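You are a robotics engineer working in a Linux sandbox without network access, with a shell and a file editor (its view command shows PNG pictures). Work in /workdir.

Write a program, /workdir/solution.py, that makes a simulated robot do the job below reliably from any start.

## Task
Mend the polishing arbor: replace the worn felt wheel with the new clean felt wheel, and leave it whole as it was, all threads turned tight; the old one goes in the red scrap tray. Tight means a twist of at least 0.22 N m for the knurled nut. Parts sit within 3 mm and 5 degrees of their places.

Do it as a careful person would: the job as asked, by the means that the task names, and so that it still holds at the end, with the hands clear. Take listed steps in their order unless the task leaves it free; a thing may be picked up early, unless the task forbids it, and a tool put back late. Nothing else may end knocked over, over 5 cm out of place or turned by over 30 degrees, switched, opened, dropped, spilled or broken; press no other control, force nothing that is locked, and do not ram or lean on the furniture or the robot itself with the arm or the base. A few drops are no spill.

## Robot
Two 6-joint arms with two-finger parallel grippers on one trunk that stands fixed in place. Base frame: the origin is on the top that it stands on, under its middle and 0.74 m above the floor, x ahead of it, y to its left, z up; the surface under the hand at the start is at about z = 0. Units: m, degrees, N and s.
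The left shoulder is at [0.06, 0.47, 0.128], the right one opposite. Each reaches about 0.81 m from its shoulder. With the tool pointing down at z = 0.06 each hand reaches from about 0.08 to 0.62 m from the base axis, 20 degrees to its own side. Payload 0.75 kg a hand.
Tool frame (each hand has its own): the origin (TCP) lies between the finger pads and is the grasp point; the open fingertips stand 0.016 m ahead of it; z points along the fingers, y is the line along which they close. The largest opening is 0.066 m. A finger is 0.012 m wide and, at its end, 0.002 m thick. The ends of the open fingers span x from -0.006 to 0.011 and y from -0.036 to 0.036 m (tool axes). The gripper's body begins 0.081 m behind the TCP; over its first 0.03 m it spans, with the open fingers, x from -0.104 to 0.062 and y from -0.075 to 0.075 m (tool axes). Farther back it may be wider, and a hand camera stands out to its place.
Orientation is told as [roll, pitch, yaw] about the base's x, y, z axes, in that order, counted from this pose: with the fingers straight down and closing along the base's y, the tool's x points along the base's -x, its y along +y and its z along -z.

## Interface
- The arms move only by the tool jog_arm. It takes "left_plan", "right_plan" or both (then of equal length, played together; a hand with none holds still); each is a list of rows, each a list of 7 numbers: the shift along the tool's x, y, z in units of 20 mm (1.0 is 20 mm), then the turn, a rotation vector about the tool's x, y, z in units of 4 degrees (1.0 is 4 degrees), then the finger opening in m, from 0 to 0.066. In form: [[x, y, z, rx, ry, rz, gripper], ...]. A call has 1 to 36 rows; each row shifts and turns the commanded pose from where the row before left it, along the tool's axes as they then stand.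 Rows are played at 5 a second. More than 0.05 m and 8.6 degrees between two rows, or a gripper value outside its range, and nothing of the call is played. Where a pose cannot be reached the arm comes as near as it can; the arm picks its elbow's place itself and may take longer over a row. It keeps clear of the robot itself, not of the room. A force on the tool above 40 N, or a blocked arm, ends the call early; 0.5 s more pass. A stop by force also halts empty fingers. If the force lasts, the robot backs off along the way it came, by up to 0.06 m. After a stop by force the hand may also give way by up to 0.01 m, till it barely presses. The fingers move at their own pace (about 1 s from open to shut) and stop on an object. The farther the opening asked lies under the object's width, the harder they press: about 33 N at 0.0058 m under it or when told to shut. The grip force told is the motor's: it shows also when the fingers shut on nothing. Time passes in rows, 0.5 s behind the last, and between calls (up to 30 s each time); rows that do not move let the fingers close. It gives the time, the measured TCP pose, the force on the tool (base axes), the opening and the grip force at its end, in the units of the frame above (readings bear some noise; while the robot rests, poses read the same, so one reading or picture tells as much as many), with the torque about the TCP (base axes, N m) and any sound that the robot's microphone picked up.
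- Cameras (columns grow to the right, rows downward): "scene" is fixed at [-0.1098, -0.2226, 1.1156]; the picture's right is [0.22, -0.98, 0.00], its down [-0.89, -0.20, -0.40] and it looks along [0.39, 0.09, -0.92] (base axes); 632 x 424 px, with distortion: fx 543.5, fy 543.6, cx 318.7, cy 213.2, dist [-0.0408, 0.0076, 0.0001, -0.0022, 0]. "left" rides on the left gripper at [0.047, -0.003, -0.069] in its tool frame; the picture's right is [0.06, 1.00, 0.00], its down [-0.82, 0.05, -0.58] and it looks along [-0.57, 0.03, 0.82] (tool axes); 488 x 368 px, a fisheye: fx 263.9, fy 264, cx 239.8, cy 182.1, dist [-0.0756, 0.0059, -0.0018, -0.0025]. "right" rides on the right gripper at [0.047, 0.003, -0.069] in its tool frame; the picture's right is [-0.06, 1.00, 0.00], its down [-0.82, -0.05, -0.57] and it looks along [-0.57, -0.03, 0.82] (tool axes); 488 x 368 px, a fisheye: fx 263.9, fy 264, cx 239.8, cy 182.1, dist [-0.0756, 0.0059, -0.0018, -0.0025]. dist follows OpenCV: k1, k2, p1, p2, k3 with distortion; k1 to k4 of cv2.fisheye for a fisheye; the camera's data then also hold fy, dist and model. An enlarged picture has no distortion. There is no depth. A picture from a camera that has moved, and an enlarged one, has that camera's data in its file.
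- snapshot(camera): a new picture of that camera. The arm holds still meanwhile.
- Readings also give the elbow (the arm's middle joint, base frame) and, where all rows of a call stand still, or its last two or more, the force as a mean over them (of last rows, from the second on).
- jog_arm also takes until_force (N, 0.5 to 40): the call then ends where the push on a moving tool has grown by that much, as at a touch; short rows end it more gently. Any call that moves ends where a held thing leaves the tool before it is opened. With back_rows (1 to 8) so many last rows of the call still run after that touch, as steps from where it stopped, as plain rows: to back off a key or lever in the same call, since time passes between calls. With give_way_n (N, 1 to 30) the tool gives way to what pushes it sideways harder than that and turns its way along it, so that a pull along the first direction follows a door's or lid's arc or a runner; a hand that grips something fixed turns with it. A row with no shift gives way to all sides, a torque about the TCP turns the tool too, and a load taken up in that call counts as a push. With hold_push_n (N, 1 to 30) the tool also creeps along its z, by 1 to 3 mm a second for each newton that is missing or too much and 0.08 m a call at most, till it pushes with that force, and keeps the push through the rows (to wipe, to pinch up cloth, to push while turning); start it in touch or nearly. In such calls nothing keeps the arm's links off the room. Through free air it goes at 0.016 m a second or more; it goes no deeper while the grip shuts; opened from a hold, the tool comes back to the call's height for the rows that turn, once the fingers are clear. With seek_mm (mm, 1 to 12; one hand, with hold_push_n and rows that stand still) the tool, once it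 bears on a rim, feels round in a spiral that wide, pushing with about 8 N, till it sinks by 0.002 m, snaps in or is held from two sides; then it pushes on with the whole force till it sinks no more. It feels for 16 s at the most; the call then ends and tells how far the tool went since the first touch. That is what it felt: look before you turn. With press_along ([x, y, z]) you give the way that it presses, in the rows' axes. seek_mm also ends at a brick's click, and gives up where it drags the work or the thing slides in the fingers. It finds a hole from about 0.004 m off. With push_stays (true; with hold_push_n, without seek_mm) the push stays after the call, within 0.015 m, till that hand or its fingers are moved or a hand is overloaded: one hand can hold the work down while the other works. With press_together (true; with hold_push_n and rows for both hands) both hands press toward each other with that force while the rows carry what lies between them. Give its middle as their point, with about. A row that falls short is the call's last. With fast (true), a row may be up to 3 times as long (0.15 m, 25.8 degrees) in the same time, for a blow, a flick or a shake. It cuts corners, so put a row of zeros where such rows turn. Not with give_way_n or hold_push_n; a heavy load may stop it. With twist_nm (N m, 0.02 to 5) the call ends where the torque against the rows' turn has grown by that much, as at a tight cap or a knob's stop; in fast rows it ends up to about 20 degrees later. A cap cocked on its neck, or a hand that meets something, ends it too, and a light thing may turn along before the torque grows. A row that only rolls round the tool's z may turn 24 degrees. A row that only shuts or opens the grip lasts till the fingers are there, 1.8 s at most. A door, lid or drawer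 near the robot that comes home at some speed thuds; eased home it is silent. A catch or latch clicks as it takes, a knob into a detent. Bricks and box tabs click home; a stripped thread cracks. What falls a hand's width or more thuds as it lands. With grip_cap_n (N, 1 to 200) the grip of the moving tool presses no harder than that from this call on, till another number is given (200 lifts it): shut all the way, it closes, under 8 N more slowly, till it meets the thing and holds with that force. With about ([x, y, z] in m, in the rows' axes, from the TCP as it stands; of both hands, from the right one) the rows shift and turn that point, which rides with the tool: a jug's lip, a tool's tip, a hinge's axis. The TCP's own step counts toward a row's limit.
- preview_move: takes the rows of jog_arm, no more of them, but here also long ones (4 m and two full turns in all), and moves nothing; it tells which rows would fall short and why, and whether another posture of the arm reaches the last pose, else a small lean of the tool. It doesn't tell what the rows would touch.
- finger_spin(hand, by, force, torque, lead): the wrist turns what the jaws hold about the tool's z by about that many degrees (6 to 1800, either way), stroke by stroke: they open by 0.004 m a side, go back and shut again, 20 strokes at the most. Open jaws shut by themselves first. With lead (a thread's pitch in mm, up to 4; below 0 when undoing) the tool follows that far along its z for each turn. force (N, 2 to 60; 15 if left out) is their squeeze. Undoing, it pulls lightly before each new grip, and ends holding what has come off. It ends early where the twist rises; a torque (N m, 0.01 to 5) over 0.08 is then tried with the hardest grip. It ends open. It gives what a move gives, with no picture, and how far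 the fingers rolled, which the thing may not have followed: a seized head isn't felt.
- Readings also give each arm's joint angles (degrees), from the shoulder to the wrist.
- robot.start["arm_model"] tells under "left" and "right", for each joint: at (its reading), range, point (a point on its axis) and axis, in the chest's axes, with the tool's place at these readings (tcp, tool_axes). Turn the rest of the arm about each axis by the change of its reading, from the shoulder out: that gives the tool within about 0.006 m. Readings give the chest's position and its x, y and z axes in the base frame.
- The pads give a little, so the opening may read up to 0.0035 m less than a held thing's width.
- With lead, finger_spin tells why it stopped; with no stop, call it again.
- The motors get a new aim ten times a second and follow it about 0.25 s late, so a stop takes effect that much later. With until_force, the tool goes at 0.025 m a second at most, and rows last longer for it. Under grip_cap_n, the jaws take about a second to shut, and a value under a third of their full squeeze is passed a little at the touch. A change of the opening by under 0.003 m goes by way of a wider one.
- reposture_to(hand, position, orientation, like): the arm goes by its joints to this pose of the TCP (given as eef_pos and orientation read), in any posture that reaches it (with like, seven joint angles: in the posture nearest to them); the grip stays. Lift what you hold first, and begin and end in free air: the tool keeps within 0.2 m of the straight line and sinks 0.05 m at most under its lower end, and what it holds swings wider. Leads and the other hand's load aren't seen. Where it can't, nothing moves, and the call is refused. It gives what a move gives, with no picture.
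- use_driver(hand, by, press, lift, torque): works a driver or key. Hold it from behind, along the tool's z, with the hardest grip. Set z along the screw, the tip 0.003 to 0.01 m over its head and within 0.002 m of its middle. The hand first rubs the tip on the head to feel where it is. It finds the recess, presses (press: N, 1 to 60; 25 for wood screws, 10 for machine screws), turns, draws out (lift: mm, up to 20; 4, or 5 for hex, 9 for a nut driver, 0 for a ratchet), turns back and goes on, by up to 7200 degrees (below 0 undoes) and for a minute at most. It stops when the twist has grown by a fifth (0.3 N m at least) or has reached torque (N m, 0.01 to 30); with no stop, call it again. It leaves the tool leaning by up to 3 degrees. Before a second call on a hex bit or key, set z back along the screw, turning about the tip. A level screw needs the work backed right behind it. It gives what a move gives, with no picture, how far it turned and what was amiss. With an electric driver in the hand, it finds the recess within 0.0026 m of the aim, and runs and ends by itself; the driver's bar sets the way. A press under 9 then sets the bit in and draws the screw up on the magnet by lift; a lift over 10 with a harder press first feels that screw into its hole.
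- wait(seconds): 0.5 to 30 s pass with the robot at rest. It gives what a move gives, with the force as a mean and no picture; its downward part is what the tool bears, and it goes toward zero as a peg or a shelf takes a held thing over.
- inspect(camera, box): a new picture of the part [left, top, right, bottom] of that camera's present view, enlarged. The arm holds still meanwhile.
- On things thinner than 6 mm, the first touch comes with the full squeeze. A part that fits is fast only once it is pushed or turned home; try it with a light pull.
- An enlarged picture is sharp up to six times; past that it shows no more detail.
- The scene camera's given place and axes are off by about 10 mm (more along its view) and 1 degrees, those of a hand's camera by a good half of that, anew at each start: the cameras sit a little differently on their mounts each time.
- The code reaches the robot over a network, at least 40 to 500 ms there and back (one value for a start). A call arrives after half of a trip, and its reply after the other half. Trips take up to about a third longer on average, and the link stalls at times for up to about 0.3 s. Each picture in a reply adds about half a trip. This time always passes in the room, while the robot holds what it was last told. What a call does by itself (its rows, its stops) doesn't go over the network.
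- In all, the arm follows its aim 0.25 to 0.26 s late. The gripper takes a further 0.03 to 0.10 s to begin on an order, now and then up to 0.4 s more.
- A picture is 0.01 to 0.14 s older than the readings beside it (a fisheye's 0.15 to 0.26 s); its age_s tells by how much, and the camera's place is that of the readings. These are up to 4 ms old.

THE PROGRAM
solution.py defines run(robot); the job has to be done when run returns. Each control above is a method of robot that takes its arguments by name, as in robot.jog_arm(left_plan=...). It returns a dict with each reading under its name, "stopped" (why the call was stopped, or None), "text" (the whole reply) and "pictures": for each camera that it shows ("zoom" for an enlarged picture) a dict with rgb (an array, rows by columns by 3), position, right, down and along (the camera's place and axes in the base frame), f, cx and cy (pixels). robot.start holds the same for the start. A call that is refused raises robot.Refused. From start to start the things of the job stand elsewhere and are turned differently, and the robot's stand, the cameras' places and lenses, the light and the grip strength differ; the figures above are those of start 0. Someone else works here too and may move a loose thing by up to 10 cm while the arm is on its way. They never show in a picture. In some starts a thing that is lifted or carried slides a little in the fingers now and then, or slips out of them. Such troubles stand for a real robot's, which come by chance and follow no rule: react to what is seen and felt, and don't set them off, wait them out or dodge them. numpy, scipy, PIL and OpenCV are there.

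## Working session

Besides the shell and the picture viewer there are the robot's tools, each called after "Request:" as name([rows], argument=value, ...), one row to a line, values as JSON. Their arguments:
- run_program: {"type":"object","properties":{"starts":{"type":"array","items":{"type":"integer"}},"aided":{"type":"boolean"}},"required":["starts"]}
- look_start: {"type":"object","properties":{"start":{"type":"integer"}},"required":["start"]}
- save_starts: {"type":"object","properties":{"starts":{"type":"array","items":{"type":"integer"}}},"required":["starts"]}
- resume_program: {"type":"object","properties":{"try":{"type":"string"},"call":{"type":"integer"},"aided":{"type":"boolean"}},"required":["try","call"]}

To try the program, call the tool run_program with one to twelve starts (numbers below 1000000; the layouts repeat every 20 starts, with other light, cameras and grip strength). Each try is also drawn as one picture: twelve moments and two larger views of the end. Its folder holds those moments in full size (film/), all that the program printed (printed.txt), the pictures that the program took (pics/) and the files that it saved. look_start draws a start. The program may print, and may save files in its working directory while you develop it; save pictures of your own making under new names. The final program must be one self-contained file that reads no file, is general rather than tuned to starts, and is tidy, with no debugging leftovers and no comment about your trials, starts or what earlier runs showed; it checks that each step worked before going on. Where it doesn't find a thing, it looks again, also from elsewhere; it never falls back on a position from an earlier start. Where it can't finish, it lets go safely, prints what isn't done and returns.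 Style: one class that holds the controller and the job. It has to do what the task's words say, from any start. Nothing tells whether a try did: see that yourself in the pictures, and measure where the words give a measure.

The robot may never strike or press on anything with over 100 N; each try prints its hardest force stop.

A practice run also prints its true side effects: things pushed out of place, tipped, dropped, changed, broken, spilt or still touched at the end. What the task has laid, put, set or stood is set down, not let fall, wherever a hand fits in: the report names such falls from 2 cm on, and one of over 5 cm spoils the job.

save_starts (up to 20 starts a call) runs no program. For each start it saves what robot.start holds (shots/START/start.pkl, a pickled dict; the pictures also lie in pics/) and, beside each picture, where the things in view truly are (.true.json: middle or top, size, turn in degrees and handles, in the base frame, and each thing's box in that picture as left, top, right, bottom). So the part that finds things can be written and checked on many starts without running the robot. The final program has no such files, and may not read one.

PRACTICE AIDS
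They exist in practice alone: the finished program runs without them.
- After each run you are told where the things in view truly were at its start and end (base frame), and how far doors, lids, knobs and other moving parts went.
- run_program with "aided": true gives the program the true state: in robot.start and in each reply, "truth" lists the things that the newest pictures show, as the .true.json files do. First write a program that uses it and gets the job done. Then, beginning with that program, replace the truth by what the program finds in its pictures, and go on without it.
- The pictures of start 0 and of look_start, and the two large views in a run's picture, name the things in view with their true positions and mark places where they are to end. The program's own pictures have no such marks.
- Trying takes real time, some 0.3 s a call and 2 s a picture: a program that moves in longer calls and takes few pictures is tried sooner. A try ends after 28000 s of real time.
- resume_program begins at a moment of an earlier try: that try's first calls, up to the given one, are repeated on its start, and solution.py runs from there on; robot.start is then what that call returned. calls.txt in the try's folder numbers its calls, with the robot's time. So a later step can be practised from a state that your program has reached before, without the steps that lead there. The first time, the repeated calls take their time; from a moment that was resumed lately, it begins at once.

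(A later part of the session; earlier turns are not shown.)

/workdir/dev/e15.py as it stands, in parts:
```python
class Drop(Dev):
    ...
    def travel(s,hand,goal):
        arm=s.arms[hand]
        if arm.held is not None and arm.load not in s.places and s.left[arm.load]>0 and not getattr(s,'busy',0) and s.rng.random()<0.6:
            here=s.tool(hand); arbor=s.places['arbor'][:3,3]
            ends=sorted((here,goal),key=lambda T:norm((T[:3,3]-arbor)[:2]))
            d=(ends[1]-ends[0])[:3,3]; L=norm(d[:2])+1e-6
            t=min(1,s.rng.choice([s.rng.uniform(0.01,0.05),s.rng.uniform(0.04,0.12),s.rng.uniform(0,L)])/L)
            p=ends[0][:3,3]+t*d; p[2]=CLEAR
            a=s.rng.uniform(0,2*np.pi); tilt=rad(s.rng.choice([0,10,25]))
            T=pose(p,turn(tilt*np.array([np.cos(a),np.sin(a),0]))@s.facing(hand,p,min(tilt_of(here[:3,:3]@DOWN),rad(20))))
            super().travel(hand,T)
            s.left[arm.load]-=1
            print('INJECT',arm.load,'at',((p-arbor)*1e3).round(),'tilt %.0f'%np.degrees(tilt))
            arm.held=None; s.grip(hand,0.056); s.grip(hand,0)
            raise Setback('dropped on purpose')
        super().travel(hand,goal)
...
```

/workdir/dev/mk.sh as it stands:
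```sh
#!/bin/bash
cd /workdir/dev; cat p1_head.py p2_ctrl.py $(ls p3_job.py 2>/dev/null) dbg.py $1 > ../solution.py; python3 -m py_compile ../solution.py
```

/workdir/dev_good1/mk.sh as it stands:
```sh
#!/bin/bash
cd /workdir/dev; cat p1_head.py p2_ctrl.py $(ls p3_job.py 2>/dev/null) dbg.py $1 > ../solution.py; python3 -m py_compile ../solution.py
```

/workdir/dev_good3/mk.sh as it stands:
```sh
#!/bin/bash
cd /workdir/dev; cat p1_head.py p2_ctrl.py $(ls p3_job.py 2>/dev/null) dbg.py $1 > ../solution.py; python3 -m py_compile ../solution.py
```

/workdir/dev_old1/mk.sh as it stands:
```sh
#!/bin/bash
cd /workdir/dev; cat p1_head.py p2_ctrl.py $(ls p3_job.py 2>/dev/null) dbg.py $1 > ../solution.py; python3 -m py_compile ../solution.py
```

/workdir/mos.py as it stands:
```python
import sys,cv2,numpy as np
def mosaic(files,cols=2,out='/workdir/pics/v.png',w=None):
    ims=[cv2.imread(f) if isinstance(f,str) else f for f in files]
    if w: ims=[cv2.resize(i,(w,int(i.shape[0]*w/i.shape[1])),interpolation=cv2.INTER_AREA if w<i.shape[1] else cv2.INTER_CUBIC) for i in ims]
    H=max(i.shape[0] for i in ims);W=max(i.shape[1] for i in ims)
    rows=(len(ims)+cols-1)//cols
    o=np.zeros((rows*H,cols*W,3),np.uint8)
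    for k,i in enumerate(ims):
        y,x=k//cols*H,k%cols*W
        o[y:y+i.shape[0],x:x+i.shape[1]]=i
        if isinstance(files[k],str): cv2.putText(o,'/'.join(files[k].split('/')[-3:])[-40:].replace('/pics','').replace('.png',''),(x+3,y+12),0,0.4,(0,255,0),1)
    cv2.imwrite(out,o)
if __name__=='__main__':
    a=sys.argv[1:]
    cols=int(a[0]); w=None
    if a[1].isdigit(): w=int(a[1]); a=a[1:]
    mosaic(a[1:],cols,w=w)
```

View /workdir/pics/v.png

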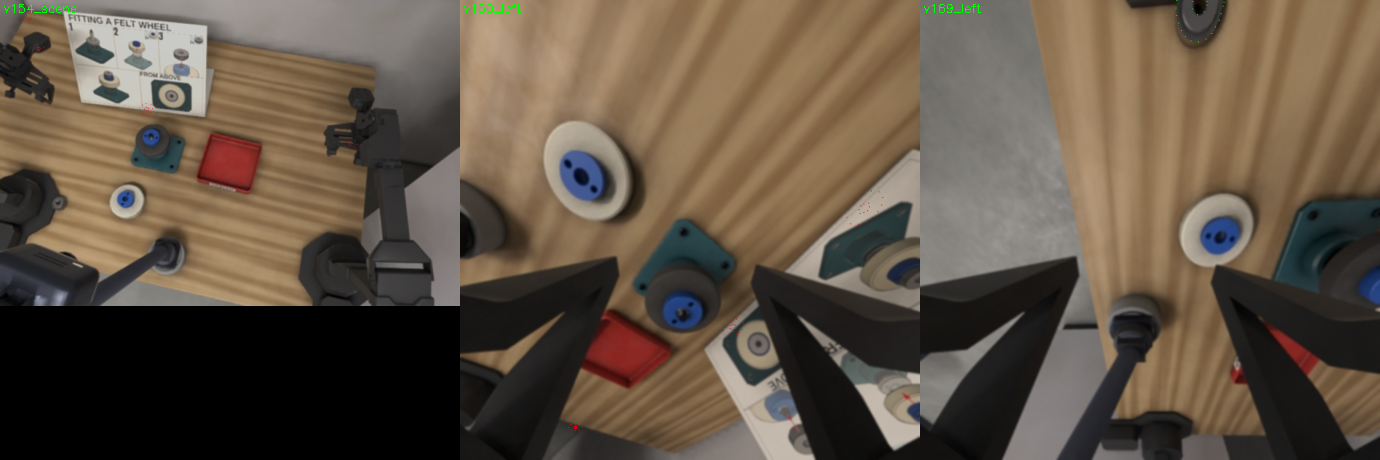

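```bash
cd /workdir/runs;  grep -n -v "^   fit\|^CREEP" 040_start5/log.txt | awk '/slipped|INJECT/{f=1} /STEP mount/{f=0} f' | cut -c1-170 | awk '/TRUTH/{ $0=substr($0,1,130)} {print}' | grep -v "RECOVER\|saved" | head -90
```

```text
222:INJECT nut at [-10. -13. 190.] tilt 10
223:#92 177s jog_ar r 3  [192.1 -42.3 193.2] [7.0, 7.6, 72.7] F [-3.9, -11.1, -5.1] M -0.05 g 0.0561 0.1 heard: thud
224:#93 179s jog_ar r 3  [192.8 -42.1 193.3] [6.7, 7.7, 72.6] F [-4.2, -11.4, -4.8] M -0.01 g 0.0 22.9 
225:Setback: dropped on purpose.
228:#95 182s jog_ar r 3  [193.  -42.  196.5] [6.7, 7.6, 72.7] F [0.2, -2.7, -2.2] M -0.03 g 0.0652 0.2 
229:#96 184s jog_ar r 5  [192.2 -41.1 239.1] [7.0, 7.6, 72.9] F [-5.5, -13.8, -7.5] M -0.07 g 0.0652 0.1 
344:#108 211s jog_ar r 2  [192.7 -42.1 278.9] [7.0, 7.6, 72.8] F [-4.5, -14.0, -9.0] M -0.05 g 0.0652 0.0 
471:NOTE nut [ 145.2 -176.    30.4] tilt 59.0 yaw 45.8  UPTURNED
472:   TRUTH [{'name': 'knurled nut', 'centre': [0.142, -0.174, 0.009], 'size': [0.042, 0.042, 0.017], 'yaw': 130.0, 'tilt': 180, 
473:#121 243s jog_ar r 8  [ 149.8 -168.9  195.2] [2.3, -8.9, 62.8] F [2.9, 8.0, 2.9] M 0.03 g 0.0652 0.1 
474:#122 245s jog_ar r 5  [ 148.  -169.7  117.1] [2.2, -8.3, 62.7] F [1.4, 1.5, 4.1] M 0.01 g 0.0652 0.0 
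526:NOTE nut [ 140.7 -172.8   -1.2] tilt 0.4 yaw 123.3  UPTURNED
527:   TRUTH [{'name': 'knurled nut', 'centre': [0.142, -0.174, 0.009], 'size': [0.042, 0.042, 0.017], 'yaw': 130.0, 'tilt': 180, 
528:#129 262s jog_ar r 2  [ 140.7 -171.9   91.4] [1.9, -8.1, 62.7] F [0.9, 1.0, 4.0] M 0.02 g 0.0652 0.0 
542:NOTE nut [ 140.4 -174.5   -2.6] tilt 0.6 yaw 122.6  UPTURNED
543:   TRUTH [{'name': 'knurled nut', 'centre': [0.142, -0.174, 0.009], 'size': [0.042, 0.042, 0.017], 'yaw': 130.0, 'tilt': 180, 
544:#132 267s jog_ar r 2  [ 140.9 -173.5   50.6] [1.5, -7.5, 62.9] F [0.8, 1.5, 3.8] M -0.04 g 0.0652 0.1 
558:NOTE nut [ 140.9 -174.8   -1.9] tilt 0.7 yaw 122.0  UPTURNED
559:   TRUTH [{'name': 'knurled nut', 'centre': [0.142, -0.174, 0.009], 'size': [0.042, 0.042, 0.017], 'yaw': 130.0, 'tilt': 180, 
560:#135 272s jog_ar r 2  [ 139.8 -172.7   21.1] [1.3, -8.1, 63.2] F [0.7, 1.8, 5.4] M 0.08 g 0.0651 0.1 
574:NOTE nut [ 141.1 -174.8   -1.3] tilt 0.8 yaw 119.2  UPTURNED
575:   TRUTH [{'name': 'knurled nut', 'centre': [0.142, -0.174, 0.009], 'size': [0.042, 0.042, 0.017], 'yaw': 130.0, 'tilt': 180, 
576:#142 282s jog_ar r 3  [ 139.5 -175.3   20.1] [1.4, -7.7, 63.3] F [2.6, 4.3, 0.1] M -0.01 g 0.041 32.4 
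577:#143 285s jog_ar r 12  [ 139.3 -178.2   86. ] [1.6, -7.2, 63.4] F [0.2, 1.2, -7.1] M 0.01 g 0.041 33.0 
578:#144 287s jog_ar r 6  [ 135.7 -179.   187. ] [1.9, -6.6, 63.8] F [0.8, 1.0, -6.0] M 0.04 g 0.041 33.0 
579:#145 290s jog_ar r 7  [ 103.3 -178.8  190.9] [17.9, 11.4, 82.6] F [-2.4, -8.2, -4.4] M -0.06 g 0.041 33.1 
580:INJECT nut at [ -97. -149.  190.] tilt 25
581:#146 291s jog_ar r 3  [ 103.2 -178.5  191.3] [18.0, 11.3, 82.7] F [-1.8, -3.8, -2.7] M -0.01 g 0.056 0.1 
582:#147 293s jog_ar r 3  [ 103.2 -178.8  191.9] [18.1, 11.4, 82.8] F [-2.0, -6.8, -3.3] M -0.04 g 0.0002 25.7 
583:Setback: dropped on purpose.
586:#149 297s jog_ar r 3  [ 103.1 -178.4  192.4] [18.2, 11.3, 82.9] F [-1.0, -0.2, -0.2] M 0.0 g 0.0659 0.1 
587:#150 299s jog_ar r 5  [ 102.5 -178.7  230.7] [18.5, 11.4, 83.2] F [-0.4, 0.4, -5.3] M -0.07 g 0.0659 0.0 
601:NOTE nut [  96.5 -176.6   -3.6] tilt 1.8 yaw 0.4  UPTURNED
602:   TRUTH [{'name': 'knurled nut', 'centre': [0.101, -0.178, 0.009], 'size': [0.042, 0.042, 0.017], 'yaw': 148.0, 'tilt': 180, 
603:#153 305s jog_ar r 10  [  96.7 -175.5  193.6] [0.5, -3.7, 122.0] F [2.6, 6.7, 3.1] M -0.01 g 0.0659 0.1 
604:#154 307s jog_ar r 6  [  97.4 -175.7   88.6] [0.5, -4.0, 122.2] F [-0.8, 0.9, 3.9] M 0.04 g 0.0659 0.1 
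618:NOTE nut [  97.8 -179.5   -2.8] tilt 0.6 yaw 0.2  UPTURNED
619:   TRUTH [{'name': 'knurled nut', 'centre': [0.101, -0.178, 0.009], 'size': [0.042, 0.042, 0.017], 'yaw': 148.0, 'tilt': 180, 
620:#157 312s jog_ar r 2  [  99.6 -177.7   48.7] [1.1, -1.4, 121.5] F [0.5, 1.7, 4.0] M -0.04 g 0.0659 0.0 
634:NOTE nut [  98.1 -179.3   -2.2] tilt 0.6 yaw 0.5  UPTURNED
635:   TRUTH [{'name': 'knurled nut', 'centre': [0.101, -0.178, 0.009], 'size': [0.042, 0.042, 0.017], 'yaw': 148.0, 'tilt': 180, 
636:#160 317s jog_ar r 2  [  97.2 -177.2   19.6] [0.6, -1.1, 122.2] F [1.3, 1.3, 4.1] M -0.07 g 0.0659 0.1 
650:NOTE nut [  98.6 -179.7   -1.7] tilt 0.8 yaw 1.7  UPTURNED
651:   TRUTH [{'name': 'knurled nut', 'centre': [0.101, -0.178, 0.009], 'size': [0.042, 0.042, 0.017], 'yaw': 148.0, 'tilt': 180, 
652:#164 323s jog_ar r 3  [  97.3 -179.3   18.7] [1.2, -1.1, 122.0] F [0.6, 4.0, 0.3] M -0.06 g 0.0409 32.6 
653:#165 328s jog_ar r 12  [  96.3 -181.6   86.4] [1.2, -0.8, 121.9] F [-0.9, -1.3, -1.5] M -0.02 g 0.0002 22.8 stopped in row 12 (right hand): the held thing left the to
654:Setback: the nut slipped out of the fingers.
657:#167 331s jog_ar r 3  [  94.6 -182.1   85.8] [1.7, -1.0, 122.1] F [0.1, -0.8, -0.6] M -0.07 g 0.0662 0.0 
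658:#168 333s jog_ar r 5  [  92.6 -185.7  121.9] [2.5, -0.6, 122.7] F [0.4, 1.2, -6.3] M 0.01 g 0.0662 0.0 
672:NOTE nut [  87.  -178.    -3.4] tilt 0.5 yaw 1.7  UPTURNED
673:   TRUTH [{'name': 'knurled nut', 'centre': [0.091, -0.177, 0.009], 'size': [0.042, 0.042, 0.017], 'yaw': 144.0, 'tilt': 180, 
674:#171 338s jog_ar r 2  [  86.1 -175.5   88.9] [1.5, -1.7, 113.9] F [-0.2, 1.3, 3.9] M -0.01 g 0.0662 0.0 
688:NOTE nut [  88.1 -177.7   -2.6] tilt 0.4 yaw 3.7  UPTURNED
689:   TRUTH [{'name': 'knurled nut', 'centre': [0.091, -0.177, 0.009], 'size': [0.042, 0.042, 0.017], 'yaw': 144.0, 'tilt': 180, 
690:#174 343s jog_ar r 2  [  86.7 -175.9   49.8] [1.2, -1.5, 114.0] F [0.6, 1.2, 4.3] M -0.06 g 0.0662 0.1 
704:NOTE nut [  88.5 -178.1   -2. ] tilt 0.7 yaw 3.0  UPTURNED
705:   TRUTH [{'name': 'knurled nut', 'centre': [0.091, -0.177, 0.009], 'size': [0.042, 0.042, 0.017], 'yaw': 144.0, 'tilt': 180, 
706:#177 348s jog_ar r 2  [  87.1 -175.8   19.1] [1.3, -1.2, 114.1] F [0.4, 0.7, 4.2] M 0.04 g 0.0662 0.1 
720:NOTE nut [  88.6 -178.    -1.6] tilt 0.8 yaw 3.3  UPTURNED
721:   TRUTH [{'name': 'knurled nut', 'centre': [0.091, -0.177, 0.009], 'size': [0.042, 0.042, 0.017], 'yaw': 144.0, 'tilt': 180, 
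722:#183 357s jog_ar r 3  [  88.1 -176.3   19. ] [1.0, -1.1, 113.9] F [-0.2, 2.5, 0.2] M 0.04 g 0.0413 32.7 
723:#184 360s jog_ar r 12  [  87.3 -179.8   86.2] [1.2, -0.5, 113.8] F [0.1, 0.1, -6.9] M -0.03 g 0.0413 32.6 
724:#185 362s jog_ar r 6  [  86.4 -182.1  187.4] [1.5, 0.0, 113.8] F [0.6, 0.5, -6.4] M 0.01 g 0.0413 32.6 
725:#186 365s jog_ar r 7  [  80.3 -177.8  192.8] [-4.9, -9.5, 85.8] F [0.6, 8.1, 1.2] M -0.02 g 0.0413 32.4 
726:INJECT nut at [-122. -148.  190.] tilt 10
727:#187 367s jog_ar r 3  [  80.3 -178.2  192.7] [-4.9, -9.4, 85.8] F [-0.3, -0.5, -1.2] M 0.03 g 0.056 0.1 heard: thud
728:#188 369s jog_ar r 3  [  80.3 -177.6  192.7] [-4.9, -9.6, 85.8] F [1.2, 0.2, -0.8] M 0.02 g 0.0 25.3 
729:Setback: dropped on purpose.
732:#190 372s jog_ar r 3  [  81.2 -177.5  192.9] [-4.9, -9.6, 85.9] F [0.1, 2.3, -0.7] M 0.01 g 0.0654 0.0 
733:#191 374s jog_ar r 5  [  81.9 -179.4  231.2] [-5.1, -9.7, 85.6] F [0.7, -0.7, -5.2] M 0.03 g 0.0654 0.0 
747:NOTE nut [  84.7 -177.9   -6.4] tilt 0.3 yaw 1.0  UPTURNED
748:   TRUTH [{'name': 'knurled nut', 'centre': [0.089, -0.174, 0.009], 'size': [0.042, 0.042, 0.017], 'yaw': 114.0, 'tilt': 180, 
749:#194 380s jog_ar r 8  [  85.3 -175.4  194. ] [2.1, 0.4, 54.8] F [-0.1, 0.4, 2.9] M 0.01 g 0.0654 0.1 
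750:#195 382s jog_ar r 6  [  84.2 -176.2   87.8] [2.3, 0.4, 54.5] F [1.1, 1.1, 3.6] M 0.02 g 0.0654 0.0 
764:NOTE nut [  85.6 -175.9   -2.7] tilt 0.7 yaw 0.5  UPTURNED
765:   TRUTH [{'name': 'knurled nut', 'centre': [0.089, -0.174, 0.009], 'size': [0.042, 0.042, 0.017], 'yaw': 114.0, 'tilt': 180, 
766:#198 386s jog_ar r 2  [  86.8 -174.    48.9] [2.0, 0.7, 54.7] F [0.0, 1.3, 3.9] M 0.05 g 0.0654 0.2 
780:NOTE nut [  86.4 -175.4   -2. ] tilt 0.7 yaw 1.7  UPTURNED
781:   TRUTH [{'name': 'knurled nut', 'centre': [0.089, -0.174, 0.009], 'size': [0.042, 0.042, 0.017], 'yaw': 114.0, 'tilt': 180, 
782:#201 391s jog_ar r 2  [  87.2 -173.6   18.4] [1.5, 0.8, 54.5] F [0.5, -0.5, 4.0] M 0.02 g 0.0654 0.3 
796:NOTE nut [  86.7 -175.2   -1.5] tilt 0.8 yaw 1.4  UPTURNED
797:   TRUTH [{'name': 'knurled nut', 'centre': [0.089, -0.174, 0.009], 'size': [0.042, 0.042, 0.017], 'yaw': 114.0, 'tilt': 180, 
798:#206 398s jog_ar r 3  [  86.6 -173.3   19.3] [1.6, 0.6, 54.2] F [0.0, -0.2, -0.7] M -0.06 g 0.0413 32.5 
799:#207 402s jog_ar r 12  [  86.4 -173.7   83. ] [1.6, 0.7, 54.4] F [-0.2, 0.0, 4.9] M 0.0 g 0.0 24.2 stopped in row 12 (right hand): the held thing left the tool; the c
800:Setback: the nut slipped out of the fingers.
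803:#209 406s jog_ar r 3  [  86.4 -174.3   81.8] [1.6, 0.7, 54.3] F [-0.6, -1.6, 0.2] M -0.03 g 0.0658 0.1 
804:#210 408s jog_ar r 5  [  86.  -176.7  115.1] [1.2, 1.1, 54.3] F [0.4, 0.5, -6.2] M -0.01 g 0.0658 0.0 
818:NOTE nut [  85.1 -179.4   -3.2] tilt 0.3 yaw -0.4  UPTURNED
819:   TRUTH [{'name': 'knurled nut', 'centre': [0.088, -0.178, 0.009], 'size': [0.042, 0.042, 0.017], 'yaw': 113.0, 'tilt': 180, 
820:#213 412s jog_ar r 2  [  85.2 -177.3   89.8] [2.0, 0.6, 54.6] F [-0.5, 2.4, 3.5] M 0.05 g 0.0658 0.0 
```

```bash
cd /workdir/runs; grep -B1 "wheel slipped" 0[2-4]*/log.txt | grep -v "^--" | grep "#" | sed 's/\/log.txt//' | cut -c1-105; echo; grep -B1 "nut slipped" 0[2-4]*/log.txt | grep "#" | sed 's/\/log.txt//' | cut -c1-100 | awk '{print}' | wc -l
```

```text
020_start2-#122 211s jog_ar r 2  [ 310.9 -256.6   74.4] [2.4, -5.5, 36.3] F [1.6, 0.1, -1.1] M 0.0 g 0.0 
021_start1-#116 194s jog_ar r 11  [256.   63.1 165.3] [-0.2, -25.0, 69.7] F [2.4, 6.2, 2.4] M -0.03 g 0.0
021_start1-#170 277s jog_ar l 12  [345.7 287.1 113.4] [2.9, -2.7, 47.4] F [1.9, -0.7, 1.0] M 0.02 g 0.000
021_start1-#198 324s jog_ar l 11  [269.6 345.  102.5] [2.6, -2.6, 48.7] F [0.8, -0.5, 3.9] M -0.01 g 0.0 
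021_start1-#288 451s jog_ar l 6  [282.4 220.1 188.4] [3.8, -2.0, -53.4] F [3.4, -3.5, 1.0] M 0.01 g 0.000
021_start9-#143 224s jog_ar l 11  [332.7 170.4 115.1] [-1.5, -6.6, 13.5] F [0.1, -0.3, -0.7] M -0.07 g 0.
021_start9-#167 259s jog_ar l 12  [332.3 171.  107.6] [-1.9, -6.6, 16.0] F [0.7, -0.7, 4.3] M -0.01 g 0.0
023_start118-#110 182s jog_ar r 12  [252.   20.4 189.4] [-0.9, -12.5, 71.1] F [2.0, 2.5, 2.0] M -0.03 g 0
025_start123-#184 254s jog_ar l 12  [392.5 159.4 114. ] [-2.3, -6.2, -111.4] F [-1.7, 1.0, -1.1] M 0.04 g
025_start128-#184 267s jog_ar l 5  [363.1 227.  185.5] [6.0, -5.7, -25.6] F [2.3, -0.8, 1.5] M 0.04 g 0.0
037_start205-#199 361s jog_ar l 11  [229.6 158.2 116.2] [0.1, -9.3, -113.9] F [1.8, -3.0, 1.8] M -0.05 g 
037_start224-#137 236s jog_ar r 11  [306.5  11.8 188.4] [4.0, -15.1, 63.6] F [3.8, 6.2, 3.4] M -0.02 g 0.
038_start101-#131 207s jog_ar r 12  [255.7  65.1 172.1] [-0.1, -23.2, 69.2] F [1.9, 6.0, 1.4] M 0.04 g 0.
038_start101-#156 239s jog_ar r 11  [ 259.5 -146.1  193.1] [-0.2, -23.4, 57.1] F [-3.1, -5.8, -2.1] M 0.0
038_start101-#177 265s jog_ar r 11  [258.6 -38.5 121.7] [-2.8, -9.2, 75.2] F [0.6, 2.2, 3.3] M 0.01 g 0.0
038_start2-#139 253s jog_ar r 12  [302.9 -31.  186.1] [1.9, -3.4, 57.0] F [3.4, 5.5, 1.7] M 0.02 g 0.0001
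039_start5-#308 579s jog_ar r 12  [202.1 -31.7 186.2] [2.0, 0.0, 71.1] F [1.6, 3.6, 1.1] M -0.01 g 0.0 25
040_start16-#557 833s jog_ar l 12  [302.1 191.3 118. ] [0.4, -19.0, -48.2] F [1.1, -2.4, 2.8] M 0.02 g 0.

27
```

```bash
cd /workdir/dev; sed -e "s/budget={.*}/budget={'nut':1,'worn wheel':2,'clean wheel':2}/" -e "s/tilt=rad(s.rng.choice(\[0,10,25\]))/tilt=rad(s.rng.choice([0,0,8]))/" -e "s/s.facing(hand,p,min(tilt_of(here\[:3,:3\]@DOWN),rad(20)))/s.facing(hand,p,tilt_of(here[:3,:3]@DOWN))/" -e "s/s.grip(hand,0.056)/s.grip(hand,0.06)/" e15.py > e16.py; grep -n "budget=\|tilt=\|facing\|0.06" e16.py; ./mk.sh e16.py
```

```text
2:    budget={'nut':1,'worn wheel':2,'clean wheel':2}
25:            a=s.rng.uniform(0,2*np.pi); tilt=rad(s.rng.choice([0,0,8]))
26:            T=pose(p,turn(tilt*np.array([np.cos(a),np.sin(a),0]))@s.facing(hand,p,tilt_of(here[:3,:3]@DOWN)))
30:            arm.held=None; s.grip(hand,0.06); s.grip(hand,0)
```

Request:
run_program(starts=[4,16,18,11,0,1,2,3,5,6,7,9], aided=true)

```text
start 4: the program ran to its end; ended at 820 s after 445 calls; force stops 0; side effects: felt new was dropped, not set down; felt nut was dropped, not set down; picture: runs/043_start4/film.png
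truly, at the start (base frame, m): clean felt wheel middle [0.318, 0.204, 0.022], turned -82.0 degrees; knurled nut middle [0.305, 0.02, 0.126], turned -90.0 degrees; worn felt wheel middle [0.305, 0.02, 0.095], turned -90.0 degrees; felt scrap top [0.31, -0.21, 0.004], turned -93.0 degrees; red scrap tray middle [0.31, -0.21, 0.015], turned -93.0 degrees; leaflet middle [0.567, 0.08, 0.133], turned -91.0 degrees
truly, at the end (base frame, m): clean felt wheel middle [0.305, 0.02, 0.095], turned -90.0 degrees; knurled nut middle [0.305, 0.02, 0.126], turned 66.0 degrees; worn felt wheel middle [0.31, -0.206, 0.026], turned -105.0 degrees; felt scrap top [0.312, -0.208, 0.004], turned -93.0 degrees; red scrap tray middle [0.312, -0.208, 0.015], turned -93.0 degrees; leaflet middle [0.567, 0.08, 0.133], turned -91.0 degrees
INJECT nut at [-57.  43. 190.] tilt 8
Setback: dropped on purpose.
INJECT clean wheel at [  6.  96. 190.] tilt 0
Setback: dropped on purpose.
Done: the clean wheel is on, its nut is tight, and the worn wheel is in the tray.

start 16: the program ran to its end; ended at 500 s after 299 calls; force stops 0; side effects: felt worn was dropped, not set down; picture: runs/043_start16/film.png
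truly, at the start (base frame, m): clean felt wheel middle [0.396, 0.079, 0.022], turned 167.0 degrees; knurled nut middle [0.305, -0.03, 0.126], turned -90.0 degrees; worn felt wheel middle [0.305, -0.03, 0.095], turned -90.0 degrees; felt scrap top [0.31, -0.26, 0.004], turned -93.0 degrees; red scrap tray middle [0.31, -0.26, 0.015], turned -93.0 degrees; leaflet middle [0.595, -0.131, 0.133], turned -93.0 degrees
truly, at the end (base frame, m): clean felt wheel middle [0.396, 0.079, 0.022], turned 167.0 degrees; knurled nut middle [0.144, -0.184, 0.009], turned 62.0 degrees; worn felt wheel middle [0.239, -0.125, 0.022], turned 28.0 degrees; felt scrap top [0.309, -0.281, 0.004], turned -85.0 degrees; red scrap tray middle [0.309, -0.281, 0.015], turned -85.0 degrees; leaflet middle [0.595, -0.131, 0.133], turned -93.0 degrees
Setback: the nut slipped out of the fingers.
INJECT nut at [-101.  -27.  190.] tilt 8
Setback: dropped on purpose.
INJECT worn wheel at [ -1. -11. 190.] tilt 8
Setback: dropped on purpose.
Stopped: the worn wheel is nowhere to be seen. Not done: put the worn wheel in the tray; mount the clean wheel; put on the nut and tighten it.
The hands could not be cleared: the worn wheel is nowhere to be seen.

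start 18: the program ran to its end; ended at 350 s after 242 calls; force stops 0; side effects: felt worn was dropped, not set down; picture: runs/043_start18/film.png
truly, at the start (base frame, m): clean felt wheel middle [0.188, 0.249, 0.022], turned 4.0 degrees; knurled nut middle [0.255, 0.02, 0.126], turned -90.0 degrees; worn felt wheel middle [0.255, 0.02, 0.095], turned -90.0 degrees; felt scrap top [0.26, -0.21, 0.004], turned -93.0 degrees; red scrap tray middle [0.26, -0.21, 0.015], turned -93.0 degrees; leaflet middle [0.539, 0.118, 0.133], turned -83.0 degrees
truly, at the end (base frame, m): clean felt wheel middle [0.188, 0.249, 0.022], turned 4.0 degrees; knurled nut middle [0.039, 0.18, 0.009], turned -52.0 degrees; worn felt wheel middle [0.256, -0.106, 0.028], turned 91.0 degrees; felt scrap top [0.259, -0.22, 0.004], turned -93.0 degrees; red scrap tray middle [0.259, -0.22, 0.015], turned -93.0 degrees; leaflet middle [0.539, 0.118, 0.133], turned -83.0 degrees
INJECT nut at [-46.  34. 190.] tilt 0
Setback: dropped on purpose.
Setback: the nut slipped out of the fingers.
INJECT worn wheel at [  2. -50. 190.] tilt 0
Setback: dropped on purpose.
Stopped: the worn wheel is nowhere to be seen. Not done: put the worn wheel in the tray; mount the clean wheel; put on the nut and tighten it.
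The hands could not be cleared: the worn wheel is nowhere to be seen.

start 11: the program ran to its end; ended at 409 s after 255 calls; force stops 0; side effects: felt worn was dropped, not set down; picture: runs/043_start11/film.png
truly, at the start (base frame, m): clean felt wheel middle [0.185, 0.279, 0.022], turned 170.0 degrees; knurled nut middle [0.205, 0.07, 0.126], turned -90.0 degrees; worn felt wheel middle [0.205, 0.07, 0.095], turned -90.0 degrees; felt scrap top [0.21, -0.16, 0.004], turned -93.0 degrees; red scrap tray middle [0.21, -0.16, 0.015], turned -93.0 degrees; leaflet middle [0.487, 0.118, 0.133], turned -93.0 degrees
truly, at the end (base frame, m): clean felt wheel middle [0.185, 0.279, 0.022], turned 170.0 degrees; knurled nut middle [0.048, 0.072, 0.009], turned 172.0 degrees; worn felt wheel middle [0.209, -0.053, 0.028], turned 96.0 degrees; felt scrap top [0.21, -0.167, 0.004], turned -93.0 degrees; red scrap tray middle [0.21, -0.167, 0.015], turned -93.0 degrees; leaflet middle [0.487, 0.118, 0.133], turned -93.0 degrees
INJECT nut at [-83.  59. 190.] tilt 0
Setback: dropped on purpose.
Setback: the nut has to be taken another way.
INJECT worn wheel at [ -1. -28. 190.] tilt 0
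Setback: dropped on purpose.
Stopped: the worn wheel is nowhere to be seen. Not done: put the worn wheel in the tray; mount the clean wheel; put on the nut and tighten it.
The hands could not be cleared: the worn wheel is nowhere to be seen.

start 0: the program ran to its end; ended at 839 s after 588 calls; force stops 0; side effects: felt worn was dropped, not set down; felt new was dropped, not set down; felt nut was dropped, not set down; picture: runs/043_start0/film.png
truly, at the start (base frame, m): clean felt wheel middle [0.128, 0.16, 0.022], turned -9.0 degrees; knurled nut middle [0.305, 0.12, 0.126], turned -90.0 degrees; worn felt wheel middle [0.305, 0.12, 0.095], turned -90.0 degrees; felt scrap top [0.31, -0.11, 0.004], turned -93.0 degrees; leaflet middle [0.537, 0.221, 0.133], turned -86.0 degrees
truly, at the end (base frame, m): clean felt wheel middle [0.305, 0.12, 0.095], turned 90.0 degrees; knurled nut middle [0.001, 0.204, 0.021], turned 91.0 degrees; worn felt wheel middle [0.324, -0.107, 0.026], turned -97.0 degrees; felt scrap top [0.315, -0.099, 0.004], turned -93.0 degrees; leaflet middle [0.537, 0.221, 0.133], turned -86.0 degrees; red scrap tray middle [0.315, -0.099, 0.015], turned -93.0 degrees
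INJECT nut at [ -3.  18. 190.] tilt 8
Setback: dropped on purpose.
Setback: the nut has to be taken another way.
Setback: the hand was stopped on its way.
INJECT worn wheel at [   4. -187.  190.] tilt 0
Setback: dropped on purpose.
INJECT worn wheel at [   8. -229.  190.] tilt 8
Setback: dropped on purpose.
INJECT clean wheel at [-91.  21. 190.] tilt 0
Setback: dropped on purpose.
Setback: the nut slipped out of the fingers.
Stopped: the nut is nowhere to be seen. Not done: put on the nut and tighten it.
The hands could not be cleared: the nut is nowhere to be seen.

start 1: the program ran to its end; ended at 483 s after 257 calls; force stops 0; side effects: none; picture: runs/043_start1/film.png
truly, at the start (base frame, m): clean felt wheel middle [0.343, 0.282, 0.022], turned 26.0 degrees; knurled nut middle [0.255, 0.07, 0.126], turned -90.0 degrees; worn felt wheel middle [0.255, 0.07, 0.095], turned -90.0 degrees; felt scrap top [0.26, -0.16, 0.004], turned -93.0 degrees; red scrap tray middle [0.26, -0.16, 0.015], turned -93.0 degrees; leaflet middle [0.549, 0.107, 0.133], turned -89.0 degrees
truly, at the end (base frame, m): clean felt wheel middle [0.343, 0.282, 0.022], turned 26.0 degrees; knurled nut middle [0.114, 0.354, 0.009], turned 117.0 degrees; worn felt wheel middle [0.255, 0.07, 0.095], turned -90.0 degrees; felt scrap top [0.26, -0.16, 0.004], turned -93.0 degrees; red scrap tray middle [0.26, -0.16, 0.015], turned -93.0 degrees; leaflet middle [0.549, 0.107, 0.133], turned -89.0 degrees
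INJECT nut at [-18.   9. 190.] tilt 0
Setback: dropped on purpose.
Stopped: the nut is nowhere to be seen. Not done: take off the nut; put the worn wheel in the tray; mount the clean wheel; put on the nut and tighten it.
The hands could not be cleared: the nut is nowhere to be seen.

start 2: the program ran to its end; ended at 376 s after 211 calls; force stops 0; side effects: felt worn was dropped, not set down; picture: runs/043_start2/film.png
truly, at the start (base frame, m): clean felt wheel middle [0.218, 0.199, 0.022], turned -32.0 degrees; knurled nut middle [0.305, -0.03, 0.126], turned -90.0 degrees; worn felt wheel middle [0.305, -0.03, 0.095], turned -90.0 degrees; felt scrap top [0.31, -0.26, 0.004], turned -93.0 degrees; red scrap tray middle [0.31, -0.26, 0.015], turned -93.0 degrees; leaflet middle [0.578, -0.105, 0.133], turned -83.0 degrees
truly, at the end (base frame, m): clean felt wheel middle [0.218, 0.199, 0.022], turned -32.0 degrees; knurled nut middle [0.142, -0.177, 0.009], turned -102.0 degrees; worn felt wheel middle [0.311, -0.148, 0.029], turned 100.0 degrees; felt scrap top [0.31, -0.263, 0.004], turned -93.0 degrees; red scrap tray middle [0.31, -0.263, 0.015], turned -93.0 degrees; leaflet middle [0.578, -0.105, 0.133], turned -83.0 degrees
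INJECT worn wheel at [  0. -37. 190.] tilt 0
Setback: dropped on purpose.
Stopped: the worn wheel is nowhere to be seen. Not done: put the worn wheel in the tray; mount the clean wheel; put on the nut and tighten it.
The hands could not be cleared: the worn wheel is nowhere to be seen.

start 3: the program ran to its end; ended at 739 s after 495 calls; force stops 0; side effects: felt worn was dropped, not set down; felt new was dropped, not set down; felt nut was dropped, not set down; picture: runs/043_start3/film.png
truly, at the start (base frame, m): clean felt wheel middle [0.392, 0.153, 0.022], turned -141.0 degrees; knurled nut middle [0.305, 0.02, 0.126], turned -90.0 degrees; worn felt wheel middle [0.305, 0.02, 0.095], turned -90.0 degrees; felt scrap top [0.31, -0.21, 0.004], turned -93.0 degrees; red scrap tray middle [0.31, -0.21, 0.015], turned -93.0 degrees; leaflet middle [0.603, -0.027, 0.133], turned -91.0 degrees
truly, at the end (base frame, m): clean felt wheel middle [0.305, 0.02, 0.095], turned -91.0 degrees; knurled nut middle [0.305, 0.02, 0.126], turned -23.0 degrees; worn felt wheel middle [0.311, -0.209, 0.026], turned -108.0 degrees; felt scrap top [0.31, -0.209, 0.004], turned -93.0 degrees; red scrap tray middle [0.31, -0.209, 0.015], turned -93.0 degrees
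INJECT nut at [-27.  48. 190.] tilt 8
Setback: dropped on purpose.
INJECT worn wheel at [   6. -181.  190.] tilt 0
Setback: dropped on purpose.
INJECT worn wheel at [  10. -228.  190.] tilt 0
Setback: dropped on purpose.
INJECT clean wheel at [ 68. 109. 190.] tilt 0
Setback: dropped on purpose.
INJECT clean wheel at [  5.  86. 190.] tilt 0
Setback: dropped on purpose.
Done: the clean wheel is on, its nut is tight, and the worn wheel is in the tray.

start 5: the program ran to its end; ended at 473 s after 274 calls; force stops 0; side effects: felt worn was dropped, not set down; picture: runs/043_start5/film.png
truly, at the start (base frame, m): clean felt wheel middle [0.23, 0.154, 0.022], turned -129.0 degrees; knurled nut middle [0.205, -0.03, 0.126], turned -90.0 degrees; worn felt wheel middle [0.205, -0.03, 0.095], turned -90.0 degrees; felt scrap top [0.21, -0.26, 0.004], turned -93.0 degrees; leaflet middle [0.46, 0.096, 0.133], turned -80.0 degrees; red scrap tray middle [0.21, -0.26, 0.015], turned -93.0 degrees
truly, at the end (base frame, m): clean felt wheel middle [0.23, 0.154, 0.022], turned -129.0 degrees; knurled nut middle [0.06, -0.137, 0.009], turned 56.0 degrees; worn felt wheel middle [0.191, -0.167, 0.027], turned 82.0 degrees; felt scrap top [0.21, -0.285, 0.004], turned -90.0 degrees; red scrap tray middle [0.21, -0.285, 0.015], turned -90.0 degrees; leaflet middle [0.46, 0.096, 0.133], turned -80.0 degrees
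INJECT nut at [-12. -12. 190.] tilt 0
Setback: dropped on purpose.
INJECT worn wheel at [  1. -36. 190.] tilt 8
Setback: dropped on purpose.
Stopped: the worn wheel is nowhere to be seen. Not done: put the worn wheel in the tray; mount the clean wheel; put on the nut and tighten it.
The hands could not be cleared: the worn wheel is nowhere to be seen.

start 6: the program ran to its end; ended at 501 s after 360 calls; force stops 0; side effects: felt worn was dropped, not set down; felt nut was dropped, not set down; felt new was dropped, not set down; picture: runs/043_start6/film.png
truly, at the start (base frame, m): clean felt wheel middle [0.35, 0.181, 0.022], turned 0.0 degrees; knurled nut middle [0.255, -0.03, 0.126], turned -90.0 degrees; worn felt wheel middle [0.255, -0.03, 0.095], turned -90.0 degrees; felt scrap top [0.26, -0.26, 0.004], turned -93.0 degrees; red scrap tray middle [0.26, -0.26, 0.015], turned -93.0 degrees; leaflet middle [0.542, 0.009, 0.133], turned -98.0 degrees
truly, at the end (base frame, m): clean felt wheel middle [0.307, 0.077, 0.022], turned 17.0 degrees; knurled nut middle [0.085, -0.211, 0.009], turned -88.0 degrees; worn felt wheel middle [0.261, -0.26, 0.026], turned -128.0 degrees; felt scrap top [0.26, -0.261, 0.004], turned -93.0 degrees; red scrap tray middle [0.26, -0.261, 0.015], turned -93.0 degrees
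INJECT nut at [-172. -177.  190.] tilt 0
Setback: dropped on purpose.
INJECT worn wheel at [   1. -141.  190.] tilt 8
Setback: dropped on purpose.
INJECT worn wheel at [  -2. -212.  190.] tilt 8
Setback: dropped on purpose.
INJECT clean wheel at [ 31.  71. 190.] tilt 8
Setback: dropped on purpose.
INJECT clean wheel at [ 14.  39. 190.] tilt 8
Setback: dropped on purpose.
Stopped: the clean wheel is nowhere to be seen. Not done: mount the clean wheel; put on the nut and tighten it.
The hands could not be cleared: the clean wheel is nowhere to be seen.

start 7: the program ran to its end; ended at 515 s after 356 calls; force stops 0; side effects: felt worn was dropped, not set down; felt new was dropped, not set down; picture: runs/043_start7/film.png
truly, at the start (base frame, m): clean felt wheel middle [0.156, 0.314, 0.022], turned 44.0 degrees; knurled nut middle [0.255, 0.07, 0.126], turned -90.0 degrees; worn felt wheel middle [0.255, 0.07, 0.095], turned -90.0 degrees; felt scrap top [0.26, -0.16, 0.004], turned -93.0 degrees; leaflet middle [0.441, 0.186, 0.133], turned -94.0 degrees; red scrap tray middle [0.26, -0.16, 0.015], turned -93.0 degrees
truly, at the end (base frame, m): clean felt wheel middle [0.206, 0.173, 0.022], turned -38.0 degrees; knurled nut middle [0.067, 0.198, 0.009], turned -139.0 degrees; worn felt wheel middle [0.259, -0.159, 0.026], turned -103.0 degrees; felt scrap top [0.26, -0.16, 0.004], turned -93.0 degrees; leaflet middle [0.441, 0.186, 0.133], turned -94.0 degrees; red scrap tray middle [0.26, -0.16, 0.015], turned -93.0 degrees
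INJECT nut at [-39.  27. 190.] tilt 0
Setback: dropped on purpose.
INJECT worn wheel at [   1. -157.  190.] tilt 0
Setback: dropped on purpose.
INJECT worn wheel at [   5. -227.  190.] tilt 8
Setback: dropped on purpose.
INJECT clean wheel at [-74. 184. 190.] tilt 8
Setback: dropped on purpose.
INJECT clean wheel at [ -8.  20. 190.] tilt 8
Setback: dropped on purpose.
Stopped: the clean wheel is nowhere to be seen. Not done: mount the clean wheel; put on the nut and tighten it.
The hands could not be cleared: the clean wheel is nowhere to be seen.

start 9: the program ran to its end; ended at 406 s after 267 calls; force stops 0; side effects: felt worn was dropped, not set down; picture: runs/043_start9/film.png
truly, at the start (base frame, m): clean felt wheel middle [0.338, 0.172, 0.022], turned -17.0 degrees; knurled nut middle [0.305, 0.02, 0.126], turned -90.0 degrees; worn felt wheel middle [0.305, 0.02, 0.095], turned -90.0 degrees; felt scrap top [0.31, -0.21, 0.004], turned -93.0 degrees; red scrap tray middle [0.31, -0.21, 0.015], turned -93.0 degrees; leaflet middle [0.559, 0.044, 0.133], turned -87.0 degrees
truly, at the end (base frame, m): clean felt wheel middle [0.338, 0.172, 0.022], turned -17.0 degrees; knurled nut middle [0.146, 0.185, 0.009], turned -31.0 degrees; worn felt wheel middle [0.292, -0.1, 0.029], turned 79.0 degrees; felt scrap top [0.31, -0.216, 0.004], turned -92.0 degrees; red scrap tray middle [0.31, -0.216, 0.015], turned -92.0 degrees
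INJECT nut at [ -1.   1. 190.] tilt 0
Setback: dropped on purpose.
Setback: the nut slipped out of the fingers.
INJECT worn wheel at [ -1. -19. 190.] tilt 0
Setback: dropped on purpose.
Stopped: the worn wheel is nowhere to be seen. Not done: put the worn wheel in the tray; mount the clean wheel; put on the nut and tighten it.
The hands could not be cleared: the worn wheel is nowhere to be seen.
```

```bash
cd /workdir/runs;  grep -n -v "^   fit\|^CREEP\|TRUTH" 043_start0/log.txt | awk '/STEP fit_nut/{f=1} f' | cut -c1-170 | grep -v "RECOVER\|saved" | tail -42; grep -n -B3 "stopped on its way\|taken another" 043_start0/log.txt | grep -v "  fit" | cut -c1-330
```

```text
936:NOTE nut [  1.6 207.6   2.7] tilt 1.2 yaw -45.7  UPTURNED
951:NOTE nut [  1.1 207.9   3. ] tilt 1.0 yaw -47.5  UPTURNED
953:#416 577s jog_ar l 3  [ -5.2 208.6  18.8] [-3.9, 38.0, 171.8] F [0.2, -0.7, 0.1] M -0.07 g 0.0412 32.7 
954:#417 578s jog_ar l 3  [ -4.4 211.1  31.5] [-4.3, 38.1, 171.5] F [0.5, -0.1, -7.9] M -0.13 g 0.0412 33.0 
955:#418 582s jog_ar l 18  [  9.8 208.9  39.2] [-4.2, -48.1, 177.2] F [-2.8, 5.8, 0.2] M 0.03 g 0.0412 32.2 
956:LOWER nut 9.0/1(1.1,-0.3) 5.1/3(0.3,1.1) 3.0/2(0.3,1.3) -0.3/3(0.1,1.6) -2.1/9(0.2,1.4)
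957:#425 589s jog_ar l 3  [  7.6 206.8  25.6] [-4.2, -48.9, 177.3] F [1.2, -1.4, -2.6] M -0.13 g 0.066 0.0 
958:#426 592s jog_ar l 11  [ -1.9 212.   28.6] [-3.5, 0.7, 174.2] F [1.6, 5.6, -1.6] M 0.04 g 0.066 0.1 
959:#434 600s jog_ar l 3  [  0.4 208.5  29.9] [-3.2, 1.1, 174.1] F [0.1, 1.4, -0.8] M 0.01 g 0.04 32.8 
960:#435 601s jog_ar l 3  [  0.6 206.8  46.5] [-2.8, 1.2, 174.1] F [1.2, 2.8, 3.0] M 0.02 g 0.0332 20.6 
961:Setback: the nut slipped out of the fingers.
964:#436 602s jog_ar l 1  [ -0.5 200.6  56.3] [-1.2, 0.9, 174.1] F [0.0, 2.2, 0.7] M -0.05 g 0.0 23.2 stopped in row 1 (left hand): the held thing left the tool; the comm
965:#437 604s jog_ar l 3  [ -0.4 200.   56.3] [-0.9, 1.0, 174.1] F [0.2, 2.0, -0.1] M 0.0 g 0.0656 0.0 
966:#438 606s jog_ar l 5  [ -0.6 197.5  96.6] [-0.5, 1.0, 174.2] F [0.5, -0.7, -6.2] M -0.03 g 0.0656 0.0 
1054:#448 621s jog_ar l 2  [ -1.  198.1 136. ] [-0.2, 0.8, 174.3] F [0.3, -0.7, -5.7] M -0.01 g 0.0656 0.2 
1146:#458 634s jog_ar l 3  [ -1.8 197.6 187.6] [-0.3, 0.8, 174.4] F [0.3, -0.9, -4.9] M 0.02 g 0.0656 0.1 
1147:#459 642s jog_ar l 32  [311.5 407.1 237. ] [2.6, -0.2, -19.9] F [1.4, 0.0, -2.8] M 0.0 g 0.0656 0.1 
1174:#467 650s jog_ar l 11  [250.7 200.9 239.9] [2.5, 1.6, -60.5] F [-4.8, 6.0, -5.5] M -0.01 g 0.0656 0.1 
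1239:#475 664s jog_ar l 10  [ 32.6 189.6 242.4] [1.4, 2.7, -100.4] F [-0.1, -8.2, 4.0] M 0.01 g 0.0656 0.0 
1279:#481 675s jog_ar l 16  [340.8 341.3 232. ] [2.9, 0.9, -31.1] F [-5.9, 2.8, -3.6] M -0.01 g 0.0656 0.2 
1330:#488 685s jog_ar l 5  [312.4 408.8 237.8] [3.0, -0.6, -20.1] F [6.4, -2.1, 2.9] M -0.02 g 0.0656 0.1 
1331:#489 688s jog_ar r 10  [ 248.6 -199.7  236.4] [-0.2, 0.3, 55.0] F [-4.5, -4.5, -4.3] M -0.05 g 0.0663 0.0 
1384:#496 700s jog_ar r 10  [  36.  -188.4  242. ] [0.0, 0.0, 95.0] F [0.0, 7.0, 2.3] M 0.03 g 0.0663 0.0 
1436:#503 712s jog_ar r 16  [ 340.  -338.8  240.2] [0.0, 0.0, 25.0] F [-6.2, -2.5, -3.8] M 0.01 g 0.0663 0.0 
1477:#509 720s jog_ar r 5  [ 313.3 -406.8  240.3] [0.1, -0.8, 14.1] F [7.1, 2.4, 1.8] M 0.0 g 0.0663 0.0 
1494:Stopped: the nut is nowhere to be seen. Not done: put on the nut and tighten it.
1495:STEP recover
1498:#516 726s jog_ar l 3  [309.9 410.1 237.2] [2.9, -0.5, -19.7] F [1.8, -0.8, 1.3] M -0.05 g 0.0656 0.0 
1499:#517 728s jog_ar l 5  [308.1 411.4 274.8] [2.7, -0.1, -19.8] F [-5.4, 1.3, -5.1] M 0.01 g 0.0656 0.1 
1567:#525 739s jog_ar l 2  [309.5 410.9 313.5] [2.6, -0.1, -19.6] F [-5.0, 1.6, -6.4] M 0.01 g 0.0656 0.0 
1655:#535 753s jog_ar l 5  [312.6 407.8 239.7] [3.1, -0.3, -19.5] F [7.4, -0.8, 3.0] M 0.02 g 0.0656 0.0 
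1667:#540 760s jog_ar l 11  [247.8 198.5 238.4] [3.4, 1.7, -60.7] F [-3.8, 5.1, -3.7] M 0.0 g 0.0656 0.1 
1732:#548 775s jog_ar l 10  [ 35.5 191.2 241.6] [1.6, 2.6, -100.3] F [-1.1, -7.4, 4.0] M -0.02 g 0.0656 0.1 
1783:#555 788s jog_ar l 16  [338.9 339.6 234.1] [2.9, 0.9, -30.8] F [-6.7, 1.3, -3.6] M 0.03 g 0.0656 0.0 
1821:#561 797s jog_ar l 5  [313.7 409.1 237.1] [3.0, -0.5, -20.1] F [7.1, -2.6, 3.9] M 0.01 g 0.0656 0.1 
1822:#562 800s jog_ar r 11  [ 248.8 -200.7  239.5] [-0.1, 0.6, 54.8] F [-3.6, -5.8, -4.9] M 0.0 g 0.0663 0.1 
1888:#570 814s jog_ar r 10  [  35.9 -188.2  239.8] [0.0, 0.2, 95.1] F [-0.3, 5.9, 2.6] M 0.01 g 0.0663 0.1 
1940:#577 826s jog_ar r 16  [ 337.2 -340.6  239.7] [-0.1, 0.0, 24.8] F [-5.4, -2.2, -3.6] M -0.01 g 0.0663 0.1 
1981:#583 835s jog_ar r 3  [ 312.8 -408.   243.1] [0.2, -0.3, 14.1] F [6.4, 2.6, 1.4] M -0.01 g 0.0663 0.0 
1998:The hands could not be cleared: the nut is nowhere to be seen.
1999:STEP <lambda>
2000:STEP <lambda>
330-NOTE nut [276.  182.8   7.8] tilt 2.7 yaw 0.3  UPTURNED
331-   TRUTH [{'name': 'knurled nut', 'centre': [0.271, 0.181, 0.021], 'size': [0.042, 0.042, 0.017], 'yaw': 136.0, 'tilt': 180, 'foot_top_z': [0.012, 0.029]}]
332:Setback: the nut has to be taken another way.
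--
364-NOTE nut [274.4 181.8   9.1] tilt 2.5 yaw 1.7  UPTURNED
365-   TRUTH [{'name': 'knurled nut', 'centre': [0.271, 0.181, 0.021], 'size': [0.042, 0.042, 0.017], 'yaw': 136.0, 'tilt': 180, 'foot_top_z': [0.012, 0.029]}]
366-#117 194s jog_ar l 2  [270.4 184.1  31.6] [5.6, -36.3, -63.0] F [0.6, -0.7, 4.1] M -0.05 g 0.0657 0.0 left hand out of reach, approached as far as the arm can: row 2 (row 2: the arm can't take that pose from this posture; short by 0.003 m and 0.0 degrees)
367:Setback: the hand was stopped on its way.
```

```bash
cd /workdir/runs/043_start0; ls v44*png v45*png v47[5-9]*png | tr '\n' ' '; python3 ../../mos.py 4 380 $(ls v44[0-7]*png v45[0-7]*png v477*png v478*png| head -16); grep -n "TRUTH" log.txt | tail -1 | cut -c1-200;  grep -n -v "^   fit\|^CREEP\|TRUTH" log.txt | awk -F: '$1>330 && $1<420' | cut -c1-150
```

```text
v440_left.png v441_left.png v442_left.png v443_left.png v444_left.png v445_left.png v446_left.png v447_left.png v450_left.png v451_left.png v452_left.png v453_left.png v454_left.png v455_left.png v456_left.png v457_left.png v477_left.png v478_left.png v479_left.png 952:   TRUTH [{'name': 'knurled nut', 'centre': [-0.01, 0.212, 0.08], 'size': [0.042, 0.042, 0.017], 'yaw': 91.0, 'tilt': 176, 'foot_top_z': [0.071, 0.09]}]
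332:Setback: the nut has to be taken another way.
333:RECOVER
334:== saved recover110 at call 110
348:NOTE nut [276.7 183.3   8.2] tilt 2.7 yaw 3.1  UPTURNED
350:#114 190s jog_ar l 2  [275.2 185.4  61.4] [6.0, -35.9, -62.4] F [1.0, -0.2, 3.6] M 0.04 g 0.0657 0.1 
364:NOTE nut [274.4 181.8   9.1] tilt 2.5 yaw 1.7  UPTURNED
366:#117 194s jog_ar l 2  [270.4 184.1  31.6] [5.6, -36.3, -63.0] F [0.6, -0.7, 4.1] M -0.05 g 0.0657 0.0 left hand out of reach, approached as far as
367:Setback: the hand was stopped on its way.
368:RECOVER
369:== saved recover117 at call 117
370:#118 196s jog_ar l 3  [266.4 189.1  92.7] [4.8, -35.6, -62.7] F [0.3, -0.3, -6.2] M 0.02 g 0.0657 0.1 
384:NOTE nut [276.6 182.9   8.3] tilt 2.6 yaw 2.0  UPTURNED
386:#121 200s jog_ar l 2  [272.7 187.2  57.3] [5.4, -36.1, -62.6] F [1.6, -0.7, 4.1] M 0.02 g 0.0657 0.1 
400:NOTE nut [274.  181.4   8.9] tilt 2.6 yaw 4.8  UPTURNED
402:#124 204s jog_ar l 2  [270.5 185.9  29.1] [5.9, -36.3, -63.4] F [0.5, -0.9, 4.7] M -0.04 g 0.0657 0.0 
416:NOTE nut [271.4 179.9   9.9] tilt 2.3 yaw 3.4  UPTURNED
418:#132 213s jog_ar l 3  [268.  184.2  30.3] [5.3, -37.2, -62.8] F [1.8, -1.7, 0.9] M 0.03 g 0.0406 32.8 
419:#133 216s jog_ar l 11  [267.8 187.6  96.8] [5.7, -36.2, -62.7] F [0.9, -0.2, -7.7] M 0.03 g 0.0406 33.4 
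```

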